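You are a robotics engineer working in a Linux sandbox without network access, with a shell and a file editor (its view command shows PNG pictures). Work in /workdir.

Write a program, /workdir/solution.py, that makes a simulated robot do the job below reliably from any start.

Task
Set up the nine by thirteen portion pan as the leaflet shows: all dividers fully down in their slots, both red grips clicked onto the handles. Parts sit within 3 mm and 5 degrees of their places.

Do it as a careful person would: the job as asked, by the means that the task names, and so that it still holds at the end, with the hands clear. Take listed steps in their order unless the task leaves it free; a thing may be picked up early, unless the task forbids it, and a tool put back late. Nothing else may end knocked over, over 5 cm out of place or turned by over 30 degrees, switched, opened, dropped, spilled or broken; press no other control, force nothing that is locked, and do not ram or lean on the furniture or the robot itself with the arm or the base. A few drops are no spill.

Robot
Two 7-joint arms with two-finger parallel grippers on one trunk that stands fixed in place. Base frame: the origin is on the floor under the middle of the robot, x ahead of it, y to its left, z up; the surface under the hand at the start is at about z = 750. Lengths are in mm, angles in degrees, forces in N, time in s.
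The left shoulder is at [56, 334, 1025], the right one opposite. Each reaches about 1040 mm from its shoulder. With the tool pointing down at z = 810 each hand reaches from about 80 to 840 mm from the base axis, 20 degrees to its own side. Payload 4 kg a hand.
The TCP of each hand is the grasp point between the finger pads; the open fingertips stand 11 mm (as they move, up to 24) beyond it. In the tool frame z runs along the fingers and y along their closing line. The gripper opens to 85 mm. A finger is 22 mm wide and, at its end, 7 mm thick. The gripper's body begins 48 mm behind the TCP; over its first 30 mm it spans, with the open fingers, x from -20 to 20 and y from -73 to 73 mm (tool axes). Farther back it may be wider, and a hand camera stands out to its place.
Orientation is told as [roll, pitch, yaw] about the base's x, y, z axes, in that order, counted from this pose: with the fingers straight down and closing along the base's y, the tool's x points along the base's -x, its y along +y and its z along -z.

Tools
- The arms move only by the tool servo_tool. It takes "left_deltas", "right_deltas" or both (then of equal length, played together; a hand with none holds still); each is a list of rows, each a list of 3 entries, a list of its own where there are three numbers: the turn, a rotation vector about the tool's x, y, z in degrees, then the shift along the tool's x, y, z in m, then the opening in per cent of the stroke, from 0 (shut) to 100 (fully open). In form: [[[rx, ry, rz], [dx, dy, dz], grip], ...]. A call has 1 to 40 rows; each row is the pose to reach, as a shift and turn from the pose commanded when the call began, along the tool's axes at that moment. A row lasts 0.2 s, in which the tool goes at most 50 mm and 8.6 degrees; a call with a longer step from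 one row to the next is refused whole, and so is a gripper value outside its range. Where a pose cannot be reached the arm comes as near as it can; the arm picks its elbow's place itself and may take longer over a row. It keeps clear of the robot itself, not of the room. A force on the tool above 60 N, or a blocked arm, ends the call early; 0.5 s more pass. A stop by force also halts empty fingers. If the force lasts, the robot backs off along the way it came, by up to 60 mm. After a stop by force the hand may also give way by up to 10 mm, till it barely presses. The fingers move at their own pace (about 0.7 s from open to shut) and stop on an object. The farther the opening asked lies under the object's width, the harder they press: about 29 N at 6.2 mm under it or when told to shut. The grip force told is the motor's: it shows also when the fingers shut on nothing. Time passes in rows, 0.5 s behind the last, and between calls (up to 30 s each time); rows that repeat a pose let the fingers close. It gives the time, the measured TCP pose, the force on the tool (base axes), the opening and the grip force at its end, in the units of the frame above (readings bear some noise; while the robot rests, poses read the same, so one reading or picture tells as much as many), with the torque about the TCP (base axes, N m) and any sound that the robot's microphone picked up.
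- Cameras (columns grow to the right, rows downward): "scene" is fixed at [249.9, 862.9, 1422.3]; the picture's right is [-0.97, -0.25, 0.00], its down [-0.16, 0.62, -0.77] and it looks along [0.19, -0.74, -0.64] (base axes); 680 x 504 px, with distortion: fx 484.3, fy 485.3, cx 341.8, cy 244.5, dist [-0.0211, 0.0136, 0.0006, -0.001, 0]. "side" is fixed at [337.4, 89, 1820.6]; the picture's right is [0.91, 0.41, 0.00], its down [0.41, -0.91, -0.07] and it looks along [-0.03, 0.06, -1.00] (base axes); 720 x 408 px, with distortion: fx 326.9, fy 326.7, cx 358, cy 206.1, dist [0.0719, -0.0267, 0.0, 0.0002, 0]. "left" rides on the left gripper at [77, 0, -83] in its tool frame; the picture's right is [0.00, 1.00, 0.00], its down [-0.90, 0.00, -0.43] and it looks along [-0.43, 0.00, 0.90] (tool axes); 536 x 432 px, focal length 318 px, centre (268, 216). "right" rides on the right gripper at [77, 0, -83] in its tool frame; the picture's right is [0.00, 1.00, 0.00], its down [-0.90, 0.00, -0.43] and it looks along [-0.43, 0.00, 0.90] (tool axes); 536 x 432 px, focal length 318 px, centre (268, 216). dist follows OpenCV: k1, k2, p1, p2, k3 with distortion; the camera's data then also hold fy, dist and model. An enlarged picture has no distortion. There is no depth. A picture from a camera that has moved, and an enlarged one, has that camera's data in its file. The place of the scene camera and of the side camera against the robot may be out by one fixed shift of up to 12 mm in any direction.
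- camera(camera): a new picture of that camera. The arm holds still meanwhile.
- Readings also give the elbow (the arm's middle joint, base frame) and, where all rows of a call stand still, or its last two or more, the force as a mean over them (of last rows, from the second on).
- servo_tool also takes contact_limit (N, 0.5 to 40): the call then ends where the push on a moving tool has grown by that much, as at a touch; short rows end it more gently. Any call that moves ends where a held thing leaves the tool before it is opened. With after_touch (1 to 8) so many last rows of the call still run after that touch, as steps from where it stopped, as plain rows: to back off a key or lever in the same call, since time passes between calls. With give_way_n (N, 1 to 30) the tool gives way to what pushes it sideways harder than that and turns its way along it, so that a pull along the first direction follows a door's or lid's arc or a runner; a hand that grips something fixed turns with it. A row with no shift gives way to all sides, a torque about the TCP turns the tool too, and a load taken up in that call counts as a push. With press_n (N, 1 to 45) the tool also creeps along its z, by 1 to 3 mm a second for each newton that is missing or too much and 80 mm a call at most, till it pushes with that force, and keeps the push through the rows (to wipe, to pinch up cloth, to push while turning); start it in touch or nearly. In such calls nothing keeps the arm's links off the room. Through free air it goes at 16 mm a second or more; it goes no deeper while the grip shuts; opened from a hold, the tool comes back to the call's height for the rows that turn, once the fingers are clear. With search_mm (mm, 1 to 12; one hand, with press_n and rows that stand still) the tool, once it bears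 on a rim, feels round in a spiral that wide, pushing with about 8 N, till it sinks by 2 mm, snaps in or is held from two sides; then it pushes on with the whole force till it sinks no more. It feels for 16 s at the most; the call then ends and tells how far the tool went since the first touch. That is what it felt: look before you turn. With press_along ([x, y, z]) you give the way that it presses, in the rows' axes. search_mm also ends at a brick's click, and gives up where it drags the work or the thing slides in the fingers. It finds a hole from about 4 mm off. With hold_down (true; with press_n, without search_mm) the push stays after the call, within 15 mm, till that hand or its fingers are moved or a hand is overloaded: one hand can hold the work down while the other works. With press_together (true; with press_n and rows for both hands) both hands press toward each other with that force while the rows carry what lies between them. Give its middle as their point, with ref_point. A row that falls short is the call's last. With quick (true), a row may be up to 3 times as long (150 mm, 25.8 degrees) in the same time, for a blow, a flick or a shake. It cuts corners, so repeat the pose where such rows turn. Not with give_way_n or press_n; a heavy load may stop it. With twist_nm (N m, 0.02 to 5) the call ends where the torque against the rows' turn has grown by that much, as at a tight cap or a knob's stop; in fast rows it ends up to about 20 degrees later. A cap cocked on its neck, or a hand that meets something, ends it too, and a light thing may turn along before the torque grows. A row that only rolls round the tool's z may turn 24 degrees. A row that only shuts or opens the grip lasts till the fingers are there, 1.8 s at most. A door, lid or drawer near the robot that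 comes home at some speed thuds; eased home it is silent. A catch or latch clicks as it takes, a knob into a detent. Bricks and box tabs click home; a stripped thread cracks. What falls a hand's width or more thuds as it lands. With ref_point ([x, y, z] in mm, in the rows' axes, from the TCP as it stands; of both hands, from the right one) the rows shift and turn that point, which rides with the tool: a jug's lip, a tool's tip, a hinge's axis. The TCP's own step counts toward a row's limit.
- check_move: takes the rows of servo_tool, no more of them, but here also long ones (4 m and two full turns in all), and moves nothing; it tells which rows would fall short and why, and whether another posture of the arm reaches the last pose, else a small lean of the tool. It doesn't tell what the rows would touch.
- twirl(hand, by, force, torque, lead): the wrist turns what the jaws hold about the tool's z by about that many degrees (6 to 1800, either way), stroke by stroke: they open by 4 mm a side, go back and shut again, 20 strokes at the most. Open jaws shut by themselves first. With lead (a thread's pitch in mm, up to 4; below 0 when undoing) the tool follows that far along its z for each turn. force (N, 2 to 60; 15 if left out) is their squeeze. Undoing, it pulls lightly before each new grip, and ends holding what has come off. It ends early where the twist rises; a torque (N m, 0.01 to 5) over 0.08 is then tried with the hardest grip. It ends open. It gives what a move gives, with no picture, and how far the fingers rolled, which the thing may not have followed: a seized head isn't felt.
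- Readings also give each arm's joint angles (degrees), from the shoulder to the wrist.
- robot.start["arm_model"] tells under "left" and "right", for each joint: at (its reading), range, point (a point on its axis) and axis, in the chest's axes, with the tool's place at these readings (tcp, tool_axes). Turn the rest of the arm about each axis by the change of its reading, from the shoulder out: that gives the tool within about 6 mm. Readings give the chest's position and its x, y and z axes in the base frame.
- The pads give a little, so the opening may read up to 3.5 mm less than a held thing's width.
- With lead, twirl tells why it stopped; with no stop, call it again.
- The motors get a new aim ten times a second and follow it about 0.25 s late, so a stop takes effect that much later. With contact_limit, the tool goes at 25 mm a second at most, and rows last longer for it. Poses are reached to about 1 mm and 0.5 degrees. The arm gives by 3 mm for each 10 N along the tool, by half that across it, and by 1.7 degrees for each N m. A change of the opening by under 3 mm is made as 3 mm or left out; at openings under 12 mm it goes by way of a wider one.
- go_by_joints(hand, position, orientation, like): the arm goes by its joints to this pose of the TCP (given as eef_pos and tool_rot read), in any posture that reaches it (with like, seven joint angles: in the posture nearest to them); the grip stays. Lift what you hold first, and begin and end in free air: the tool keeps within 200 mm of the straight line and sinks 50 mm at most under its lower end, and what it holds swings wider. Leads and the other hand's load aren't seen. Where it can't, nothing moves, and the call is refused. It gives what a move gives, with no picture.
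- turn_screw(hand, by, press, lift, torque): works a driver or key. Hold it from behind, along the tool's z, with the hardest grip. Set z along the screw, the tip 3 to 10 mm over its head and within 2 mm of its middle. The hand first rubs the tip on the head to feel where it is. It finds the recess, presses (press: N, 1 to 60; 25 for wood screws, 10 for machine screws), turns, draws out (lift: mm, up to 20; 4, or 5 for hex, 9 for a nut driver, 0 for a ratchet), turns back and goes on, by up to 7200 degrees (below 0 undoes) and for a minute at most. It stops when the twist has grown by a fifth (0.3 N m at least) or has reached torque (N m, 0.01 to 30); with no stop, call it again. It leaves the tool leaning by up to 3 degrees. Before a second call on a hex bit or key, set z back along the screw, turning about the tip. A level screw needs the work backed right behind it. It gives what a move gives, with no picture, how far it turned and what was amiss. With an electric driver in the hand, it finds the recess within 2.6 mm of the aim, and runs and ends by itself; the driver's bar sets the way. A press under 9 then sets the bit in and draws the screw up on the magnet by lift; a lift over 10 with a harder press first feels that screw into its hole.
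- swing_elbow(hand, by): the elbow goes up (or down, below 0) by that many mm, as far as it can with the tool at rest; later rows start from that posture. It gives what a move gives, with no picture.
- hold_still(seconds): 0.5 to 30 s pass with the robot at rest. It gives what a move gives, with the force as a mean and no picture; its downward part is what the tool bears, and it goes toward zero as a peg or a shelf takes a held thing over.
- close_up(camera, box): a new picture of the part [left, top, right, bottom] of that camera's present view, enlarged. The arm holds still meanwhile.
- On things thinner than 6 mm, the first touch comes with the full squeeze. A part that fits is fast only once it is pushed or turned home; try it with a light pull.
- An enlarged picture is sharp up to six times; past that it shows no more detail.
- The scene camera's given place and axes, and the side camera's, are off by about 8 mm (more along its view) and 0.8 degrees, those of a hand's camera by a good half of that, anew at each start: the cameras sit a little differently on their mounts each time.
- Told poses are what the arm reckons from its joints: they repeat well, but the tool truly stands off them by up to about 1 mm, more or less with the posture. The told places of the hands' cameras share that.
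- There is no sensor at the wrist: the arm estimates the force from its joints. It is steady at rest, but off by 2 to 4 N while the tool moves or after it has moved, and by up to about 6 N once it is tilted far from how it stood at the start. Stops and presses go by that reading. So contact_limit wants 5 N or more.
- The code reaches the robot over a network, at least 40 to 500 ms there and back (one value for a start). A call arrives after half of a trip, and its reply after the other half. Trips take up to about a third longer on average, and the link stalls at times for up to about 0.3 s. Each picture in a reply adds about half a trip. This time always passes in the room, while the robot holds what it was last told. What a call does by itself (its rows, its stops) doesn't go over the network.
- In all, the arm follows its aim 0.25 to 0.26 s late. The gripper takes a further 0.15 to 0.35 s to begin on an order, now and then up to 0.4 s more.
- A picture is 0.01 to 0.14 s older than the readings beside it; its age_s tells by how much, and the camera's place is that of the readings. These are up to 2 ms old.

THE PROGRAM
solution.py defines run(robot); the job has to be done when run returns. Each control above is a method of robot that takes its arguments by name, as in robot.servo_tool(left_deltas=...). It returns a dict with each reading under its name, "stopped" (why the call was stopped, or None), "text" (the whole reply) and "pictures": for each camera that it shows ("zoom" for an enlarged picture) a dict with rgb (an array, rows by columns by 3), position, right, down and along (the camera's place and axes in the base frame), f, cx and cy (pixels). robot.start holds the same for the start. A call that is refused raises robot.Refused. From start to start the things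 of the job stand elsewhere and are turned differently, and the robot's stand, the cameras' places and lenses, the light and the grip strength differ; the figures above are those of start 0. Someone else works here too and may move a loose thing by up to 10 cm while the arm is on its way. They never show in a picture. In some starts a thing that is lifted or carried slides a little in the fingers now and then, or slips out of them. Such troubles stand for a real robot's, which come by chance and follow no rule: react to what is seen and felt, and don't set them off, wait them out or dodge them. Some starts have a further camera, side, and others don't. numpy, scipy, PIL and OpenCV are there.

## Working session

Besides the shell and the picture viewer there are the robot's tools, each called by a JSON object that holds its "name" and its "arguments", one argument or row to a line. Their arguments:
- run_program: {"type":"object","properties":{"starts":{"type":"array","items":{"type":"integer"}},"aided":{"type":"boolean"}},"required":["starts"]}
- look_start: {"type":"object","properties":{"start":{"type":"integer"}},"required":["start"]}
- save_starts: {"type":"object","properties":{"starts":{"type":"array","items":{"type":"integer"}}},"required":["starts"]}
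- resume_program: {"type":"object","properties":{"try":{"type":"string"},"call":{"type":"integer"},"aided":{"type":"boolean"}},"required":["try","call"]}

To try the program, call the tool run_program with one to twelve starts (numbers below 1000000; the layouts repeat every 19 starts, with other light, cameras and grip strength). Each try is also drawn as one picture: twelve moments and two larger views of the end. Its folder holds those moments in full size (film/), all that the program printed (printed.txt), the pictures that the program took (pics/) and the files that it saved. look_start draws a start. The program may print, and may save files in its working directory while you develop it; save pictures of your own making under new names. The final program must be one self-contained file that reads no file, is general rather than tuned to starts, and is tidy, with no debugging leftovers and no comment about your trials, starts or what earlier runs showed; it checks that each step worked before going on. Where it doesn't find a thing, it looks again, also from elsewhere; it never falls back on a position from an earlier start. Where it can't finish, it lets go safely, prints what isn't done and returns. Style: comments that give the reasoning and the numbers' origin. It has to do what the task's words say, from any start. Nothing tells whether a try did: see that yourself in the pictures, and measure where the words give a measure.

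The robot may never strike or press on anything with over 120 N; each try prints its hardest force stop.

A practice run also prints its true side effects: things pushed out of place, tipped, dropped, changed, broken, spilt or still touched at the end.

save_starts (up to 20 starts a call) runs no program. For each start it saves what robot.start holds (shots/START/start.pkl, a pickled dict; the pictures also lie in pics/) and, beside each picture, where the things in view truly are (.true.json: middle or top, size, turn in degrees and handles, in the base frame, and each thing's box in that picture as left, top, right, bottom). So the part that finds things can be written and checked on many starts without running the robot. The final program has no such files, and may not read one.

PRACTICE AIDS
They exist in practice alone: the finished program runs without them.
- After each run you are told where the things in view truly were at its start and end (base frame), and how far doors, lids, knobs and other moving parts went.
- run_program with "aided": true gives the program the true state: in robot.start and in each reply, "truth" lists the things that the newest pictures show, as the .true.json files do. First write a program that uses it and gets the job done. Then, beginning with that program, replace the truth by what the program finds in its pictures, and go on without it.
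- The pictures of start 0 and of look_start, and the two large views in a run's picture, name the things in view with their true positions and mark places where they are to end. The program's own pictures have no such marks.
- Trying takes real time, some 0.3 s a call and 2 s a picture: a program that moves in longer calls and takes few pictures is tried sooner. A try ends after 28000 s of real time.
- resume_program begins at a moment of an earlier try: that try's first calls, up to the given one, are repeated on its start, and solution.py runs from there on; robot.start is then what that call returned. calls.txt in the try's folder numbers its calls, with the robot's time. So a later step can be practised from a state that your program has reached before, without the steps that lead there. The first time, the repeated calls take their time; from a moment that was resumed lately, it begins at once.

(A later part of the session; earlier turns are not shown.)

```bash
cd /workdir && cat src/a_head.py src/a_parts.py src/b_motion.py
```

```text
"""Sets up the portion pan as its leaflet shows: three long dividers, six short ones, two red grips.

The slots leave about a millimetre of play, less than the cameras' told places are off. So the hand
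cameras are first calibrated on the pan's rim, and while one hand lowers a divider the other one
watches it. Each divider is then felt to be down at both ends; each grip has to be heard to click and
seen on its handle. A part that slips or is moved is sought in the pictures and taken from where it lies.

Lengths are in mm, angles in degrees, forces in N; poses are 4 x 4 matrices in the base frame.
The weights in the costs only rank choices; what must not happen is ruled out by separate limits.
"""
import copy
import functools
import itertools

import cv2
import numpy as np
from scipy import ndimage
from scipy.optimize import least_squares
from scipy.spatial import ConvexHull, cKDTree
from scipy.spatial.transform import Rotation

X, Y, UP = np.eye(3)


class Trouble(Exception):
    """A step did not work out."""


class Dropped(Trouble):
    """The fingers have lost what they held."""

    def __init__(self, message, hand):
        super().__init__(message)
        self.hand = hand


# ---------------------------------------------------------------- geometry

def turn(vector):
    """Rotation matrix of a rotation vector in degrees."""
    return cv2.Rodrigues(np.radians(np.asarray(vector, float)))[0]


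def turn_vector(R):
    return Rotation.from_matrix(R).as_rotvec(degrees=True)


def frame(p=(0, 0, 0), R=np.eye(3)):
    T = np.eye(4)
    T[:3, :3], T[:3, 3] = R, p
    return T


def level(p, yaw):
    """Pose of a thing that stands level, turned by yaw."""
    return frame(p, turn(UP * yaw))


def inv(T):
    return frame(-T[:3, :3].T @ T[:3, 3], T[:3, :3].T)


def put(T, points):
    """Points given in the frame T, in the frame that T is given in."""
    return np.asarray(points, float) @ T[:3, :3].T + T[:3, 3]


def shifted(T, by):
    """T moved along the base's axes."""
    return frame(T[:3, 3] + by, T[:3, :3])


def nudged(T, d):
    """T moved by d[:3] along and turned by d[3:] about its own axes."""
    return T @ frame(d[:3], turn(d[3:6]))


def gap(A, B):
    """Distance and angle between two poses."""
    return norm(A[:3, 3] - B[:3, 3]), norm(turn_vector(A[:3, :3].T @ B[:3, :3]))


def norm(v):
    return np.linalg.norm(v, axis=-1)


def unit(v):
    return v / np.maximum(norm(v), 1e-9)[..., None]


def wrap(angle, period=360):
    return (angle + period / 2) % period - period / 2


def bearing(v):
    return np.degrees(np.arctan2(v[..., 1], v[..., 0]))


def tilt(direction):
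    """Angle of a unit vector from straight down."""
    return np.degrees(np.arccos(np.clip(-direction[..., 2], -1, 1)))


def grid(*axes):
    return np.array(list(itertools.product(*axes)), float)


def span(low, high, step):
    """From low to high, both included."""
    return np.arange(low, high + step / 2, step)


def both(*values):
    """The values and their negatives."""
    return sorted({s * v for v in values for s in (-1, 1)})


HALF_TURN = level([0, 0, 0], 180)


# ---------------------------------------------------------------- the gripper

TOOL_DOWN = np.diag([-1.0, 1.0, -1.0])  # the tool's axes at roll, pitch, yaw = 0
CAMERA_LEAN = 25.5                      # from the tool's z towards the fingers
CAMERA = frame([77, 0, -83], turn(-Y * CAMERA_LEAN) @ turn(UP * 90))  # right, down, along; in the tool's frame
PICTURE, FOCAL = np.array([536.0, 432.0]), 318.0
STROKE = 85.0
FINGER_HALF = 11.0


def pointing(yaw, lean=0):
    """Tool axes: fingers down, then leaned towards the camera's side."""
    return turn(UP * yaw) @ turn(Y * lean) @ TOOL_DOWN


def tip_length(width):
    """How far the fingertips stand beyond the TCP (felt on the board at these openings)."""
    return np.interp(width, [0, 16, 30, 46, 56, 66, 85], [24, 24.4, 23.7, 21.6, 19.7, 17.6, 11])


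def gripper_pieces(width):
    """The gripper as convex pieces (corner points, tool frame), measured in its camera's pictures."""
    tip, y = tip_length(width), width / 2
    shapes = [(FINGER_HALF, [(y, tip), (y + 7, tip), (y + 9, tip - 30), (y + 13, tip - 38), (y, tip - 38)]),
              (14, [(y, tip - 38), (y + 13, tip - 36), (y + 32, tip - 47), (y + 32, tip - 58), (y, tip - 52)]),
              (20, [(y + 1, tip - 42), (y + 14, tip - 42), (y + 32, tip - 55), (73, -68), (73, -95), (5, -95)])]
    pieces = [np.array([[s * x, side * a, b] for a, b in outline for s in (-1, 1)])
              for x, outline in shapes for side in (-1, 1)]
    return pieces + [grid((-22, 22), (-40, 40), (-80, -48)),      # palm
                     grid((-45, 45), (-45, 45), (-310, -78)),     # body and wrist
                     grid((-80, 80), (-45, 45), (-230, -105)),    # what stands out from them
                     grid((45, 102), (-20, 20), (-125, -74))]     # the camera


@functools.lru_cache(None)
def gripper_skin(width):
    """Points all over the gripper, closest on the fingers."""
    skin = []
    for piece, pitch in zip(gripper_pieces(width), [3, 3, 4, 4, 5, 5, 5, 14, 14, 6]):
        for a, b, c in piece[ConvexHull(piece).simplices]:
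            shares = np.linspace(0, 1, int(norm(np.array([b - a, c - a])).max() / pitch * 1.5) + 2)
            uv = grid(shares, shares)
            points = a + uv[uv.sum(1) < 1.001] @ [b - a, c - a]
            skin.append(np.c_[points, np.floor(points / pitch), np.full(len(points), pitch)])
    skin = np.concatenate(skin)
    thinned = skin[np.unique(skin[:, 3:], axis=0, return_index=True)[1], :3]
    return np.concatenate([thinned] + gripper_pieces(width))


# ---------------------------------------------------------------- the parts
# Sizes as measured in the hand cameras' pictures and by touch.

TABLE_Z = 750.0
BOARD_Z = TABLE_Z + 12
# The pan's frame lies on the board, under the pan's middle, with y from handle to handle.
RIM = np.array([116.0, 166.5])    # half sizes of the middle line of its 3 mm wall
RIM_TOP, PAN_FLOOR = 54.0, 4.0
HANDLE_Y, HANDLE_Z, HANDLE_HALF = 200.0, 46.5, 50.0
# A part's frame lies in its middle, with x along it and z to the side that ends on top.
HALF_HEIGHT, HALF_THICK = 23.0, 1.0
RACK_TOP = BOARD_Z + 54           # top edge of a divider that stands in its rack
LONG_AT = (np.arange(3) - 1) * 229 / 4      # the slots divide the inside evenly
SHORT_AT = (np.arange(6) - 2.5) * 330 / 7


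class Hold:
    """A way to hold a part; pose is the tool's in the part's frame.

    roll is the side that the fingers come from (0: its top), along their place on it,
    lean their slant lengthwise, and depth how far past that side the tips reach.
    """

    def __init__(self, size, roll, along, lean, facing, depth, width=None):
        self.roll, self.along, self.lean, self.depth = roll, along, lean, depth
        across, towards = size[[2, 1]] if roll % 180 else size[[1, 2]]
        self.width = 2 * across if width is None else width
        self.pinch = self.width > 40  # a divider from edge to edge
        self.shallow = self.pinch and depth < 3  # and off what it lies flat on
        self.opening = self.width + (10 if self.pinch else 14)
        self.closed = self.width - 9 if self.pinch else 0  # the full squeeze needs 6.2 mm
        side, R = turn(X * roll), pointing(180 if facing > 0 else 0, lean)
        corner = R[:, 0] * FINGER_HALF * np.sign(np.round(R[2, 0], 3))  # from a tip's lower corner to its middle
        tips = np.array([along, 0, towards - depth]) + corner * [self.shallow, 0, 1]
        self.pose = frame(side @ (tips - R[:, 2] * tip_length(self.width)), side @ R)
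        self.middle = side @ [along, 0, towards - depth / 2]  # of what the pads cover


class Kind:
    """One sort of part: its half sizes, its places in the pan's frame, and the ways to hold it."""

    def __init__(self, name, size, slots, holds):
        self.name, self.size, self.half, self.slots = name, np.array(size), size[0], slots
        self.corners = grid(*[(-v, v) for v in size])
        # Points all through it, short of its sides by what a measured pose may be off.
        self.cloud = grid(*[np.linspace(-v, v, int(v / 1.5) + 1) for v in np.maximum(self.size - 2.5, 0)])
        self.holds = [Hold(self.size, *row) for rows in holds for row in itertools.product(*rows)]


class Divider(Kind):
    """A notched sheet; points and outward sample its outline, and places are where the fingers may sit."""

    def __init__(self, name, length, notches, notch_side, slots, pitch, places):
        a, h = length / 2, HALF_HEIGHT
        unbroken = [at for at in both(0, 6, 12, 18, 26) if np.abs(notches - at).min() > 10]
        super().__init__(name, (a, HALF_THICK, h), slots, [
            ((0, 180), places, (-20, -10, 0, 5, 10, 15, 20, 25, 35), (1, -1), (25, 15)),
            ((90, -90), both(0, 6, 12, 18, 26, 36, 50), both(0, 12, 24), (1, -1), [11]),
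            # Flat fingertips slide over a 2 mm edge; their corners hold it, the better the more they lean.
            ((90, -90), unbroken, both(15, 25, 35), (1, -1), [2])])
        self.pitch = pitch  # in its rack
        corners = [(-a + 3, h), (-a, h - 3), (-a, 3 - h), (3 - a, -h),
                   (a - 3, -h), (a, 3 - h), (a, h - 3), (a - 3, h)]
        for at in notches[::-1]:  # 3.2 wide, half the height deep, with a 9.5 wide mouth
            corners += [(at + 4.75, h), (at + 1.6, h - 5), (at + 1.6, 0),
                        (at - 1.6, 0), (at - 1.6, h - 5), (at - 4.75, h)]
        points, outward = [], []
        for (x0, z0), (x1, z1) in zip(corners, corners[1:] + corners[:1]):
            size = np.hypot(x1 - x0, z1 - z0)
            # The few edges across the divider are sampled closely: only they fix it lengthwise.
            count = int(size / (6 if z0 == z1 else 2.5))
            for share in (np.arange(count) + 0.5) / max(count, 1):
                points.append([x0 + share * (x1 - x0), 0, (z0 + share * (z1 - z0)) * notch_side])
                outward.append([(z1 - z0) / size, 0, (x0 - x1) / size * notch_side])
        self.points, self.outward = np.array(points), np.array(outward)
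        self.lengthwise = np.abs(self.outward[:, 0]) < 0.01


# The slots are listed from far to near as seen from the rack, so nothing is carried over a filled one.
LONG = Divider("long divider", 328, SHORT_AT, 1,
               [level([x, 0, PAN_FLOOR + HALF_HEIGHT], 90) for x in LONG_AT[::-1]],
               40, both(0, 14, 30, 47, 62, 94, 125))
SHORT = Divider("short divider", 227, LONG_AT, -1,
                [level([0, y, PAN_FLOOR + HALF_HEIGHT], 0) for y in SHORT_AT[::-1]],
                30, both(0, 12, 21, 28.6, 36, 57, 80))
# Clicked on, a grip's middle is 3.5 mm over the handle's wire.
GRIP = Kind("grip", (45, 10, 9.5), [level([0, y, HANDLE_Z + 3.5], 0) for y in both(HANDLE_Y)],
            [((0, 90, 180, -90), both(0, 12, 22, 34), both(0, 10, 20, 30, 45), (1, -1), (16.5, 11))])
# Its section as three convex pieces (y, z): the rounded back and the channel's two lips.
GRIP_PIECES = [np.array([[x, y, z] for y, z in section for x in (-45, 45)]) for section in (
    [(-10, 1.2), (10, 1.2), (9, 6.5), (5, 9.5), (-5, 9.5), (-9, 6.5)],
    [(-10, -9.5), (-4.8, -9.5), (-3.3, -7), (-3.3, 8), (-9, 6.5), (-10, 1.2)],
    [(10, -9.5), (4.8, -9.5), (3.3, -7), (3.3, 8), (9, 6.5), (10, 1.2)])]
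# Where the channel is open: the way it faces, and its corners.
GRIP_MOUTHS = [(s * X, grid([45 * s], (-3.5, 3.5), (-9.5, 1.2))) for s in (-1, 1)] + [
    (-UP, grid((-45, 45), (-3.5, 3.5), [-9.5]))]


# ---------------------------------------------------------------- the arms

WRIST_BACK = 310.0                # from the TCP back to the wrist's middle (arm_model)
UPPER_ARM, FOREARM = 421.0, 314.0
SPAN = (275.0, 705.0)             # shoulder to wrist that the elbow's range allows with ease
CARRY_Z = RACK_TOP + 25           # a load passes over all the parts, even if it sags in the fingers
TRAVEL_Z = RACK_TOP + 90          # empty fingers also pass over a part that lies askew
# Balls that enclose hand and wrist: x, y, z in the tool's frame, and radius.
HAND_BALLS = np.array([[0, 32, -5, 28], [0, -32, -5, 28], [0, 48, -65, 32], [0, -48, -65, 32], [77, 0, -95, 32],
                       [0, 0, -120, 62], [0, 0, -180, 70], [0, 0, -245, 55], [0, 0, -310, 55]], float)
HAND_CORNERS = np.concatenate(gripper_pieces(20))


def backed(T, by):
    """The tool's pose, drawn back along its fingers."""
    return T @ frame([0, 0, -by])


class Link:
    """Makes the calls and keeps the newest readings, which both hands share."""

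    def __init__(self, robot):
        self.robot, self.reply = robot, robot.start
        self.clicks = 0

    def __call__(self, control, **arguments):
        try:
            reply = getattr(self.robot, control)(**arguments)
        except self.robot.Refused as refusal:
            raise Trouble(f"{control} was refused: {refusal}")
        if "left_eef_pos" in reply:
            self.reply = reply
        self.clicks += any("heard" in line and ("snap" in line or "click" in line)
                           for line in reply["text"].splitlines())
        return reply


class Hand:
    """One arm with its gripper and camera."""

    def __init__(self, link, name):
        self.link, self.name = link, name
        self.side = 1 if name == "left" else -1
        self.shoulder = np.array([60.0, 330.0 * self.side, 1025.0])
        self.other = None
        self.offset = np.zeros(3)     # brings this arm's told places into line with the other's
        self.lens = np.zeros(7)       # the camera's mounting error, see View
        self.aim = self.pose          # the commanded pose, from which the rows count
        self.opening = STROKE         # the commanded opening
        self.load = None              # the kind of part in the fingers,
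        self.hold = None              # how they hold it,
        self.held = None              # and its pose in the tool's frame

    def reading(self, name):
        return self.link.reply[f"{self.name}_{name}"]

    @property
    def pose(self):
        R = Rotation.from_euler("xyz", self.reading("tool_rot"), degrees=True).as_matrix()
        return frame(self.reading("eef_pos") + self.offset, R @ TOOL_DOWN)

    @property
    def home(self):
        """Beside the work, out of the other arm's way; a load stays over the table."""
        return frame([450, 450 * self.side, 1060] if self.load else [420, 600 * self.side, 1060], pointing(180))

    @property
    def width(self):
        return self.reading("grip_width")

    # ---- reach; these take one pose or an array of poses

    def to_wrist(self, T):
        return T[..., :3, 3] - WRIST_BACK * T[..., :3, 2] - self.shoulder

    def to_elbow(self, T):
        """From the shoulder to the elbow, with the elbow up."""
        reach = self.to_wrist(T)
        size = norm(reach)[..., None]
        along = np.minimum((UPPER_ARM ** 2 - FOREARM ** 2 + size ** 2) / (2 * size), UPPER_ARM)
        square = unit(np.cross(np.cross(reach, UP), reach))
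        return along * unit(reach) + np.sqrt(UPPER_ARM ** 2 - along ** 2) * square

    def roll(self, T):
        """About the last joint's angle; its range is +-175."""
        x, z = T[..., :3, 0], T[..., :3, 2]
        upright = x + x[..., 2:] / np.maximum(1 - z[..., 2:], 1e-3) * (z - UP)  # x, once z is swung straight down
        return wrap(180 + self.side * (bearing(self.to_wrist(T)) - bearing(-upright)))

    def bend(self, T):
        """The wrist's angle; below 0 it is bent backwards, and on the way there it may flip over."""
        upper, z = self.to_elbow(T), T[..., :3, 2]
        fore = unit(self.to_wrist(T) - upper)
        inwards = (np.cross(np.cross(upper, fore), fore) * z).sum(-1)
        return np.copysign(np.degrees(np.arccos(np.clip((fore * z).sum(-1), -1, 1))), inwards + 1e-9)

    def strain(self, T):
        """By how much (mm or degrees) the pose is out of easy reach; 0 if it is not."""
        reach = norm(self.to_wrist(T))
        return np.max([0 * reach, SPAN[0] - reach, reach - SPAN[1], np.abs(self.bend(T)) - 108,
                       np.abs(self.roll(T)) - 150 + 0.4 * tilt(T[..., :3, 2])], 0)

    def balls(self, T=None):
        """Balls that enclose arm and load as they stand, or as they would at T."""
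        pose = self.pose if T is None else T
        elbow = np.array(self.reading("elbow")) if T is None else self.shoulder + self.to_elbow(T)
        arm = np.r_[np.linspace(self.shoulder, elbow, 7), np.linspace(elbow, self.shoulder + self.to_wrist(pose), 6)]
        load = put(pose @ self.held, np.linspace(-X, X, 9) * self.load.half) if self.load else np.zeros((0, 3))
        return (np.r_[put(pose, HAND_BALLS[:, :3]), arm, load],
                np.r_[HAND_BALLS[:, 3], np.full(len(arm), 55), np.full(len(load), 25)])

    def keeps_clear(self, tool):
        """Whether the hand can get to this pose while the other one is parked."""
        return self.room([tool, self.raised(backed(tool, 55))], self.other.home) > 25

    def room(self, poses, other_at=None):
        """The least distance from the other arm over these poses."""
        theirs, their_radii = self.other.balls(other_at)
        return min((norm(mine[:, None] - theirs) - radii[:, None] - their_radii).min()
                   for mine, radii in map(self.balls, poses))

    # ---- moves

    def row(self, T):
        """The servo_tool row that leads from the aim to T."""
        step = inv(self.aim) @ T
        return [turn_vector(step[:3, :3]).tolist(), (step[:3, 3] / 1000).tolist(),
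                float(np.clip(self.opening / STROKE * 100, 0, 100))]

    def can_reach(self, way):
        rows = [self.row(T) for T in way[::-1][::len(way) // 30 + 1][::-1]]
        return "fall short" not in self.link("check_move", **{self.name + "_deltas": rows})["text"]

    def move(self, *goals, opening=None, step=40, swing=8, rest=0, **options):
        """Goes through the goals in straight lines. False if it was stopped or fell short."""
        if opening is not None:
            self.opening = opening
        way = path([self.aim, *(goals or [self.aim])], step, swing)
        way += way[-1:] * rest
        for first in range(0, len(way), 40):
            part = way[first:first + 40]
            reply = self.link("servo_tool", **{self.name + "_deltas": [self.row(T) for T in part]}, **options)
            # After a stop, at the end of its reach or while it presses, the robot aims at where the tool is.
            ended = reply["stopped"] or f"{self.name} hand out of reach" in reply["text"]
            self.aim = self.pose if ended or "press_n" in options else part[-1]
            self.check_load()
            self.other.check_load()
            if ended:
                return False
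        return True

    def check_load(self):
        """Raises Dropped if the robot says so, or if the fingers have shut farther than the part allows."""
        gone = f"({self.name} hand): the held thing left" in self.link.reply["text"]
        if self.load and (gone or self.width < (self.hold.width + self.hold.closed) / 2 - 0.2):
            name, self.load, self.aim = self.load.name, None, self.pose
            raise Dropped(f"a {name} slipped out of the {self.name} hand", self)

    def go(self, *goals, **options):
        """A move through free air, which has to arrive."""
        for _ in range(3):
            self.move(*goals, **options)
            distance, angle = gap(goals[-1], self.pose)
            there = distance < 3 and angle < 2.5 and not self.link.reply["stopped"]
            # Poses are reached to 1 mm; more than that is left over from a touch, where the arm gave way.
            if not there or (distance > 1.3 and options.get("rest")):
                self.aim = self.pose
            if there:
                return
            if self.link.reply["stopped"] or distance > 40:
                break
            goals, options = goals[-1:], dict(step=10, swing=3, rest=2)
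        raise Trouble(f"the {self.name} hand did not get to {np.round(goals[-1][:3, 3])}")

    def raised(self, T):
        """T, lifted till hand and load are clear of all that stands on the board."""
        corners = np.r_[HAND_CORNERS, put(self.held, self.load.corners)] if self.load else HAND_CORNERS
        return shifted(T, UP * max(0, (CARRY_Z if self.load else TRAVEL_Z) - put(T, corners)[:, 2].min()))

    def way_to(self, goal):
        """Up, across and down to the goal, with the wrist's roll inside its range."""
        stops = [self.raised(self.aim), self.raised(goal)]
        rolls = self.roll(np.array(stops[:1] + path(stops, 60, 20)))
        if np.abs(np.diff(rolls)).max() > 180:
            # The short way round crosses the joint's stop: go through the middle of its range.
            middle = (stops[0][:3, 3] + stops[1][:3, 3]) / 2
            ahead = bearing(middle - self.shoulder) + 180
            stops[1:1] = [frame(middle, pointing(ahead - self.side * 0.4 * roll)) for roll in rolls[[0, -1]]]
        way = [self.raised(T) for T in stops[:1] + path(stops, 29, 5.9)] + [goal]
        return [T for T, before in zip(way, [self.aim] + way) if max(gap(T, before)) > 0.01] or [goal]

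    def travel(self, goal, **options):
        """Goes to the goal over the top of everything; the other arm makes way if it has to."""
        if self.wound and not self.load:
            self.park()
        # Even a parked arm may lean its elbow inwards.
        for hand, give_way in ((self.other, Hand.park), (self, Hand.park), (self.other, Hand.unwind)):
            if self.crowded(goal) and not hand.load:
                give_way(hand)
        if self.crowded(goal):
            raise Trouble(f"the other arm is in the way of the {self.name} one")
        self.go(*self.way_to(goal), **options)

    def visit(self, goal):
        """Takes the open hand to a place to look from; False if it can't get there."""
        try:
            self.travel(goal, opening=STROKE, rest=1)
        except Dropped:
            raise
        except Trouble:
            self.park()
            return False
        return True

    def crowded(self, goal):
        """Whether the way leads too near the other arm; the robot doesn't keep the two apart."""
        return self.room(self.way_to(goal)) < min(20, self.room([self.aim]) - 5)

    @property
    def wound(self):
        """Close to the shoulder the first and third joints wind against each other, towards their stops."""
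        q = self.reading("joint angles")
        return q[1] < 0 or abs(q[0]) > 100 or abs(q[2]) > 85 or abs(q[4]) > 110

    @property
    def parked(self):
        return gap(self.aim, self.home)[0] < 5

    def park(self):
        if not self.parked:
            if self.crowded(self.home):
                # Draw back along the fingers and outwards before turning.
                self.move(self.raised(shifted(backed(self.aim, 40), Y * self.side * 100)))
            self.move(*self.way_to(self.home))
        if not self.parked or (self.wound and not self.load):
            self.unwind()

    def unwind(self):
        """Home by the joints, into the plain elbow-up posture for which strain() holds."""
        plain = np.array([-bearing(self.to_wrist(self.home)) * self.side, 15, 0, 90, 0, 75, self.roll(self.home)])
        if not self.go_by_joints(self.home, plain):
            # A wide change of posture takes the tool too far off its line for one call.
            for q in np.linspace(self.reading("joint angles"), plain, 5)[1:-1]:
                stop = self.pose_at(q)
                self.go_by_joints(shifted(stop, UP * max(0, self.home[2, 3] - stop[2, 3])), q)
            if not self.go_by_joints(self.home, plain) and not self.parked:
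                raise Trouble(f"the {self.name} arm can't get back")

    def go_by_joints(self, goal, like):
        try:
            self.link("go_by_joints", hand=self.name, position=(goal[:3, 3] - self.offset).tolist(), like=like.tolist(),
                      orientation=Rotation.from_matrix(goal[:3, :3] @ TOOL_DOWN).as_euler("xyz", degrees=True).tolist())
        except Trouble:
            return False
        self.aim = goal if max(gap(goal, self.pose)) < 3 else self.pose
        self.check_load()
        return self.aim is goal

    def pose_at(self, q):
        """The tool's pose at these joint angles."""
        model = self.link.robot.start["arm_model"][self.name]
        T = frame(UP * self.shoulder[2])
        for by, point, axis in zip(q - model["at"], np.array(model["point"]), np.array(model["axis"])):
            T = T @ frame(point, turn(axis * by)) @ frame(-point)
        return T @ frame(model["tcp"], np.transpose(model["tool_axes"]))

    # ---- pictures

    def picture(self):
        return View(self.link("camera", camera=self.name)["pictures"][self.name], self)

    def close_up(self, points):
        """An enlarged picture of these points."""
        local = put(inv(self.pose @ CAMERA), points)
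        pixels = PICTURE / 2 + FOCAL * local[:, :2] / np.maximum(local[:, 2:], 1)
        shape = PICTURE / PICTURE[1]
        half = np.clip((np.ptp(pixels, axis=0) / shape).max(), PICTURE[1] / 5, PICTURE[1]) / 2 * shape
        middle = np.clip((pixels.max(0) + pixels.min(0)) / 2, half, PICTURE - half)
        box = [int(v) for v in np.r_[middle - half, middle + half]]
        return View(self.link("close_up", camera=self.name, box=box)["pictures"]["zoom"], self)


def path(stops, step, swing):
    """Poses along straight lines through the stops, at most step mm and swing degrees apart."""
    poses = []
    for start, goal in zip(stops, stops[1:]):
        distance, angle = gap(start, goal)
        count = int(max(1, np.ceil(distance / step), np.ceil(angle / swing)))
        by = turn_vector(start[:3, :3].T @ goal[:3, :3])
        poses += [frame(start[:3, 3] + (goal[:3, 3] - start[:3, 3]) * k / count,
                        start[:3, :3] @ turn(by * k / count)) for k in range(1, count + 1)]
    return poses


def eye_pose(position, yaw, lean=0):
    """Tool pose with the camera at the position, looking lean degrees from straight down."""
    R = pointing(yaw, CAMERA_LEAN - lean)
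    return frame(position - R @ CAMERA[:3, 3], R)
```

```bash
cd /workdir && cat src/c_view.py
```

```text
# ---------------------------------------------------------------- pictures

class View:
    """A hand camera's picture, with the camera's place.

    hand.lens corrects the told camera: a shift and a turn in its own axes, and
    the focal length in per cent.
    """

    def __init__(self, picture, hand):
        self.hand = hand
        self.rgb = picture["rgb"].astype(np.float32)
        axes = np.array([picture["right"], picture["down"], picture["along"]]).T
        self.told = frame(picture["position"], Rotation.from_matrix(axes).as_matrix())
        self.f = picture["f"]
        self.centre = np.array([picture["cx"], picture["cy"]]) - 0.5  # pixel middles are whole numbers here
        self.size = np.array(self.rgb.shape[1::-1])
        self.warmth = self.rgb[..., 0] - self.rgb[..., 2]  # wood is warm, pan and steel are not
        # Edge strengths are taken on the root of the brightness, which evens out the grain.
        root = cv2.GaussianBlur(np.sqrt(self.rgb + 4), (0, 0), 0.8)
        self.slopes = np.dstack([cv2.Sobel(root, -1, 1, 0, scale=1 / 8), cv2.Sobel(root, -1, 0, 1, scale=1 / 8)])
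        self.open = np.ones(self.rgb.shape[:2], np.uint8)
        self.hide(hand, 6)

    def cover(self, corners):
        """Takes what a convex thing with these corners covers out of the picture."""
        local = put(inv(self.camera()), corners)
        if local[:, 2].max() > 5:
            pixels = self.centre + self.f * local[:, :2] / np.maximum(local[:, 2:], 5)
            hull = cv2.convexHull(np.clip(pixels, -2e4, 2e4).astype(np.int32))
            cv2.fillConvexPoly(self.open, hull, 0)
            cv2.polylines(self.open, [hull], True, 0, 7)
        return self

    def hide(self, hand, count=None):
        """Takes that hand's gripper, or the first pieces of it, out of the picture."""
        for piece in gripper_pieces(hand.width)[:count]:
            self.cover(put(hand.pose, piece))
        return self

    def without(self, corners):
        view = copy.copy(self)
        view.open = self.open.copy()
        return view.cover(corners)

    def without_edges(self, boxes):
        """A copy without the long edges of these boxes, given by their corners."""
        view = copy.copy(self)
        view.open = self.open.copy()
        for corners in boxes:
            pixels = np.clip(np.rint(self.pixels(corners)), -2e4, 2e4).astype(int).tolist()
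            for i, j in itertools.product(range(8), (1, 2, 4)):
                if i & j and norm(corners[i] - corners[i - j]) > 80:
                    cv2.line(view.open, pixels[i], pixels[i - j], 0, 3)
        return view

    def camera(self, lens=None):
        return nudged(shifted(self.told, self.hand.offset), self.hand.lens if lens is None else lens)

    @property
    def eye(self):
        return self.camera()[:3, 3]

    def focal(self, lens=None):
        return self.f * (1 + (self.hand.lens if lens is None else lens)[6] / 100)

    def pixels(self, points, lens=None):
        local = put(inv(self.camera(lens)), points)
        return self.centre + self.focal(lens) * local[..., :2] / np.maximum(local[..., 2:], 1)

    def rays(self, pixels):
        flat = (np.asarray(pixels) - self.centre) / self.focal()
        return unit(np.concatenate([flat, np.ones_like(flat[..., :1])], -1) @ self.camera()[:3, :3].T)

    def on_level(self, pixels, z):
        rays = self.rays(pixels)
        return self.eye + rays * ((z - self.eye[2]) / np.minimum(rays[..., 2:], -1e-3))

    def shows(self, pixels):
        """Which of the pixels lie in the picture and are not covered."""
        inside = ((pixels > 2) & (pixels < self.size - 3)).all(-1)
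        u, v = np.moveaxis(np.clip(pixels + 0.5, 0, self.size - 1).astype(int), -1, 0)
        return inside & (self.open[v, u] > 0)

    def normals(self, points, tangents):
        """The pixels of points on edges, and unit vectors across these edges in the picture."""
        pixels = self.pixels(points)
        along = unit(self.pixels(points + tangents) - pixels)
        return pixels, np.stack([along[..., 1], -along[..., 0]], -1)

    def from_above(self, image, origin, shape, scale, z):
        """The image redrawn as a map of the level z (rows along x), and where that map is valid."""
        cells = np.stack(np.meshgrid(np.arange(shape[0]), np.arange(shape[1]), [0], indexing="ij"), -1)[:, :, 0]
        pixels = self.pixels(cells * scale + [origin[0], origin[1], z])
        return sample(image, pixels), self.shows(pixels)


def sample(image, pixels):
    """The image's values at any array of pixel places, interpolated."""
    flat = pixels.reshape(-1, 2).astype(np.float32)
    rows = np.concatenate([flat, np.zeros((-len(flat) % 1024, 2), np.float32)]).reshape(-1, 1024, 2)
    values = cv2.remap(image, rows, None, cv2.INTER_LINEAR, borderMode=cv2.BORDER_REPLICATE)
    return values.reshape(-1, *image.shape[2:])[:len(flat)].reshape(*pixels.shape[:-1], *image.shape[2:])


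def peaks(profiles, offsets):
    """Place and height of each row's maximum; the height is 0 where that lies at the row's end."""
    rows, best = np.arange(len(profiles)), profiles.argmax(1)
    k = np.clip(best, 1, len(offsets) - 2)
    a, b, c = profiles[rows, k - 1], profiles[rows, k], profiles[rows, k + 1]
    place = offsets[k] + (offsets[1] - offsets[0]) * np.clip(0.5 * (a - c) / np.minimum(a - 2 * b + c, -1e-9), -1, 1)
    return place, np.where(k == best, b, 0)


# ---------------------------------------------------------------- the pan

def rim_samples():
    """Points on the rim's middle line and the outward direction at each, in the pan's frame."""
    points, outward = [], []
    for axis, side in itertools.product((0, 1), (-1, 1)):
        reach = RIM[1 - axis] - 14  # short of the rounded corners
        for along in np.linspace(-reach, reach, int(reach / 3)):
            outward.append(np.eye(3)[axis] * side)
            points.append(outward[-1] * RIM[axis] + np.eye(3)[1 - axis] * along + UP * (RIM_TOP - 1.5))
    return np.array(points), np.array(outward)


RIM_POINTS, RIM_OUTWARD = rim_samples()


class RimEdges:
    """Where a picture shows the step from the dark pan to the wood, near the rim of a guessed pose."""

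    def __init__(self, view, pan, reach):
        eye = put(inv(pan), view.eye)
        tangents = np.cross(UP, RIM_OUTWARD)
        # The rim is round, so its outline lies beside its middle line, square to the line of sight.
        aside = unit(np.cross(tangents, eye - RIM_POINTS))
        points = RIM_POINTS + 1.3 * aside
        pixels, normals = view.normals(put(pan, points), tangents @ pan[:3, :3].T)
        normals *= np.sign(((view.pixels(put(pan, points + aside)) - pixels) * normals).sum(1))[:, None]
        offsets = np.arange(-reach - 3, reach + 3.01, 0.5)
        along = np.stack([-normals[:, 1], normals[:, 0]], 1)[:, None, None] * np.arange(-2, 3)[:, None]
        places = pixels[:, None, None] + offsets[:, None, None] * normals[:, None, None] + along
        rise = ndimage.gaussian_filter1d(sample(view.warmth, places).mean(2), 1.5, axis=1, order=1) * 2
        place, height = peaks(rise[:, 6:-6], offsets[6:-6])
        # A wall that is seen from outside mirrors the wood and has no such step.
        expected = view.shows(pixels) & (((eye - RIM_POINTS) * RIM_OUTWARD).sum(1) < 25)
        found = expected & (height > 3)
        self.view, self.expected = view, expected.sum()
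        self.points, self.outward = points[found], RIM_OUTWARD[found]
        self.pixels, self.normals = (pixels + place[:, None] * normals)[found], normals[found]

    def misses(self, pan, lens=None):
        return ((self.view.pixels(put(pan, self.points), lens) - self.pixels) * self.normals).sum(1)


def slid(pose, d):
    """The pose moved by d = (x, y, yaw) in its own level."""
    return pose @ level([d[0], d[1], 0], d[2])


def solve(residuals, count):
    return least_squares(residuals, np.zeros(count), loss="soft_l1", f_scale=0.3, max_nfev=12).x


def fit_pan(view, guess, reach=8):
    """The pan's pose in this picture, or None if its rim is not near the guess."""
    pan = guess
    for width in (reach, 3, 2):
        edges = RimEdges(view, pan, width)
        if len(edges.points) < 20:
            return None
        # A side that is not in view leaves the guess as it is.
        pan = slid(pan, solve(lambda d: np.r_[edges.misses(slid(pan, d)), 0.15 * d], 3))
    good = np.abs(RimEdges(view, pan, 2).misses(pan)) < 0.7
    return pan if good.sum() > max(20, 0.4 * edges.expected) else None


def search_pan(view):
    """A rough pose of the pan: the rectangle of its size that is cool inside and warm all round."""
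    scale, origin, shape = 3.0, np.array([100.0, -600.0]), (290, 420)
    hue = view.warmth / (view.rgb[..., 0] + view.rgb[..., 2] + 20)
    warm, valid = view.from_above(np.clip(hue, 0.05, 0.25) / 0.2, origin, shape, scale, BOARD_Z + RIM_TOP)
    best, pad = (0.0, None), 80
    padded, seen = np.pad(warm, pad), np.pad(valid, pad)
    for yaw in range(-60, 61, 2):
        sides = []
        for outward in (X, -X, Y, -Y):
            middle = RIM_POINTS[RIM_OUTWARD @ outward > 0][::2]
            steps = np.zeros(shape, np.float32)
            for point in middle:
                (a, b), (c, d) = (np.rint((turn(UP * yaw) @ (point + outward * k))[:2] / scale).astype(int) + pad
                                  for k in (7, -5))
                outer, inner = np.s_[a:a + shape[0], b:b + shape[1]], np.s_[c:c + shape[0], d:d + shape[1]]
                steps += (padded[outer] - padded[inner]) * (seen[outer] & seen[inner])
            sides.append(steps / len(middle))
        score = np.sort(sides, 0)[1:3].mean(0) + np.mean(sides, 0)  # one side may be hidden
        if score.max() > best[0]:
            cell = np.unravel_index(score.argmax(), shape)
            best = (score.max(), level([*(origin + scale * np.array(cell)), BOARD_Z], yaw))
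    return best[1] if best[0] > 0.6 else None


def calibrate(hand, views, pan):
    """Fits the hand's lens to several views of the rim, and returns the pan's pose.

    The priors: the mount is off by some 5 mm and 0.5 degrees, and each single
    reading of the arm by some 0.3 mm and 0.06 degrees.
    """
    mount = 0.3 / np.array([3, 3, 8, 0.5, 0.5, 0.5, 0.3])
    reading = 0.3 / np.array([0.3, 0.3, 0.3, 0.06, 0.06, 0.06])
    own = np.zeros((len(views), 6))
    for reach in (16, 10, 5, 3, 3):
        edges = [RimEdges(view, pan, reach) for view in views]

        def residuals(d):
            lens, each = hand.lens + d[3:10], own + d[10:].reshape(-1, 6)
            misses = [e.misses(slid(pan, d), lens + np.r_[extra, 0]) for e, extra in zip(edges, each)]
            return np.concatenate(misses + [mount * lens, (reading * each).ravel()])

        d = solve(residuals, 10 + own.size)
        pan, hand.lens, own = slid(pan, d), hand.lens + d[3:10], own + d[10:].reshape(-1, 6)
    if any(fit_pan(view, pan, 3) is None for view in views):
        raise Trouble(f"the {hand.name} camera's views of the pan do not agree")
    return pan
```

```bash
cd /workdir && sed -n 286,386p src/g_job.py
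```

```text
        return seen

    def take(self, grasp, kind, part):
        """Closes the fingers on the part."""
        hand, hold = grasp.hand, grasp.hold
        self.tried.append(part @ grasp.pose)
        hand.travel(backed(part @ grasp.pose, 90 if hand.other.load else 55), opening=grasp.opening, rest=2)
        part = self.last_look(hand, kind, hold, part)
        goal = backed(part @ grasp.pose, -6 * hold.shallow)
        hand.go(backed(goal, hold.depth + 20), step=15)
        free = hand.move(goal, step=2 if hold.pinch else 5, contact_limit=7)
        short = gap(goal, hand.pose)[0]
        if not free and short > (hold.depth + 7 if hold.pinch else 0.4 * hold.depth):
            hand.go(backed(hand.aim, 50), step=15)
            raise Trouble(f"the fingers met something on their way to the {kind.name}")
        # The tips come forward as they shut: on a surface they have to ride along it.
        riding = {"press_n": 10, "rest": 4} if hold.shallow or (hold.pinch and not free) else {}
        if riding:
            hand.move(**riding)
        hand.move(opening=hold.closed, **riding)
        self.lost = part
        if not (hold.width + hold.closed) / 2 < hand.width < hold.width + 3 + 0.4 * abs(grasp.skew):
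            hand.move(opening=grasp.opening)
            hand.go(backed(hand.aim, 50), step=15)
            raise Trouble(f"the fingers missed the {kind.name}")
        self.tried.pop()
        hand.load, hand.hold = kind, hold
        hand.held = inv(hand.pose) @ part if hold.pinch else inv(backed(hold.pose, short))

    def release(self, hand, way):
        """Opens the fingers and draws them away by this vector."""
        opening = hand.hold.opening + 4 * hand.hold.pinch
        hand.load = None
        hand.move(opening=opening)
        start = hand.aim
        if not hand.move(shifted(start, way), step=15) and gap(start, hand.pose)[0] < 30:
            raise Trouble(f"the {hand.name} hand can't draw away")

    def measure_grip(self, hand):
        """Measures how the grip sits in the fingers, which fix its two sides; returns how far it has pivoted."""
        guess = hand.pose @ hand.held
        closing = np.abs(hand.held[1, :3])
        view = hand.close_up(put(guess, GRIP.corners * 1.3))
        seen, share = fit_grip(guess, [view], np.r_[[4, 0.5, 0.5] * (1 - 0.6 * closing), 0.1 + 0.2 * closing],
                               squash=1 - closing * (1 - hand.width / hand.hold.width))
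        print("in hand", (inv(guess) @ seen)[:3, 3], turn_vector((inv(guess) @ seen)[:3, :3]), round(share, 2), truth_near(GRIP, seen))  # DEV
        if share < 0.3:
            return 0.0
        hand.held = inv(hand.pose) @ seen
        return turn_vector((inv(guess) @ seen)[:3, :3])[1]

    def locate_held(self, holder, towards):
        """Measures the held part with the other hand's camera, which looks from about that direction."""
        kind = holder.load
        if kind is GRIP:
            self.measure_grip(holder)
        guess = holder.pose @ holder.held
        wishes = [towards + UP * 0.3, towards + UP + 0.7 * guess[:3, 0], towards + UP - 0.7 * guess[:3, 0], UP]
        views = self.views_of(holder.other, kind, guess, wishes)
        if kind is GRIP:
            part, score = fit_grip(guess, views, np.array([3, 3, 3, 1, 3, 3]))
        else:
            # This also checks the side of the notches.
            fits = [fit_held(kind, holder.pose, guess @ frame(R=turn(X * roll)), views) for roll in (0, 180)]
            part, score = fits[int(fits[1][1] > fits[0][1] + 0.04)]
        print("HELD", (inv(guess) @ part)[:3, 3], turn_vector((inv(guess) @ part)[:3, :3]), round(score, 2), truth_near(kind, part))  # DEV
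        if score < FAINT or gap(part, guess)[0] > 40:
            raise Trouble(f"the {kind.name} was not seen in the {holder.name} hand")
        holder.held = inv(holder.pose) @ part
        holder.hold = min((hold for hold in kind.holds if hold.width == holder.hold.width),
                          key=lambda hold: sum(gap(hold.pose, inv(holder.held))))
        return part

    def pass_on(self, giver, seat):
        """The other hand takes the part, with a hold that suits its seat if there is one."""
        taker, kind, ground = giver.other, giver.load, self.ground()
        taker.park()
        hold = next_hold(inv(giver.held), giver.width, seat_costs(taker, kind, seat, ground))[0]
        if hold is None:
            others = {hold: [(abs(hold.along) + abs(hold.lean), None)] for hold in kind.holds if hold.depth > 10}
            hold = next_hold(inv(giver.held), giver.width, others)[0]
        if hold is None:
            raise Trouble(f"there is no room on the {kind.name} for the {taker.name} hand")
        giving, taking = meeting(giver, hold, ground)
        giver.travel(giving, step=30, swing=6, rest=1)
        part = self.locate_held(giver, -taking[:3, 2])
        grasp = choose_grasp([taker], kind, part, seat, ground, self.tried)
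        if grasp is None:
            raise Trouble(f"the {kind.name} can't be taken from the {giver.name} hand")
        hold = grasp.hold  # DEV
        print("PASS", taker.name, dict(roll=hold.roll, along=hold.along, lean=hold.lean, depth=hold.depth, skew=round(grasp.skew)))  # DEV
        self.take(grasp, kind, part)
        self.release(giver, -60 * giver.aim[:3, 2])
        giver.park()
        return taker

    # ---- dividers

    def post_watcher(self, holder, plate):
        """Takes the other hand's camera to where it watches a divider: broadside, 35 degrees off the vertical.
```

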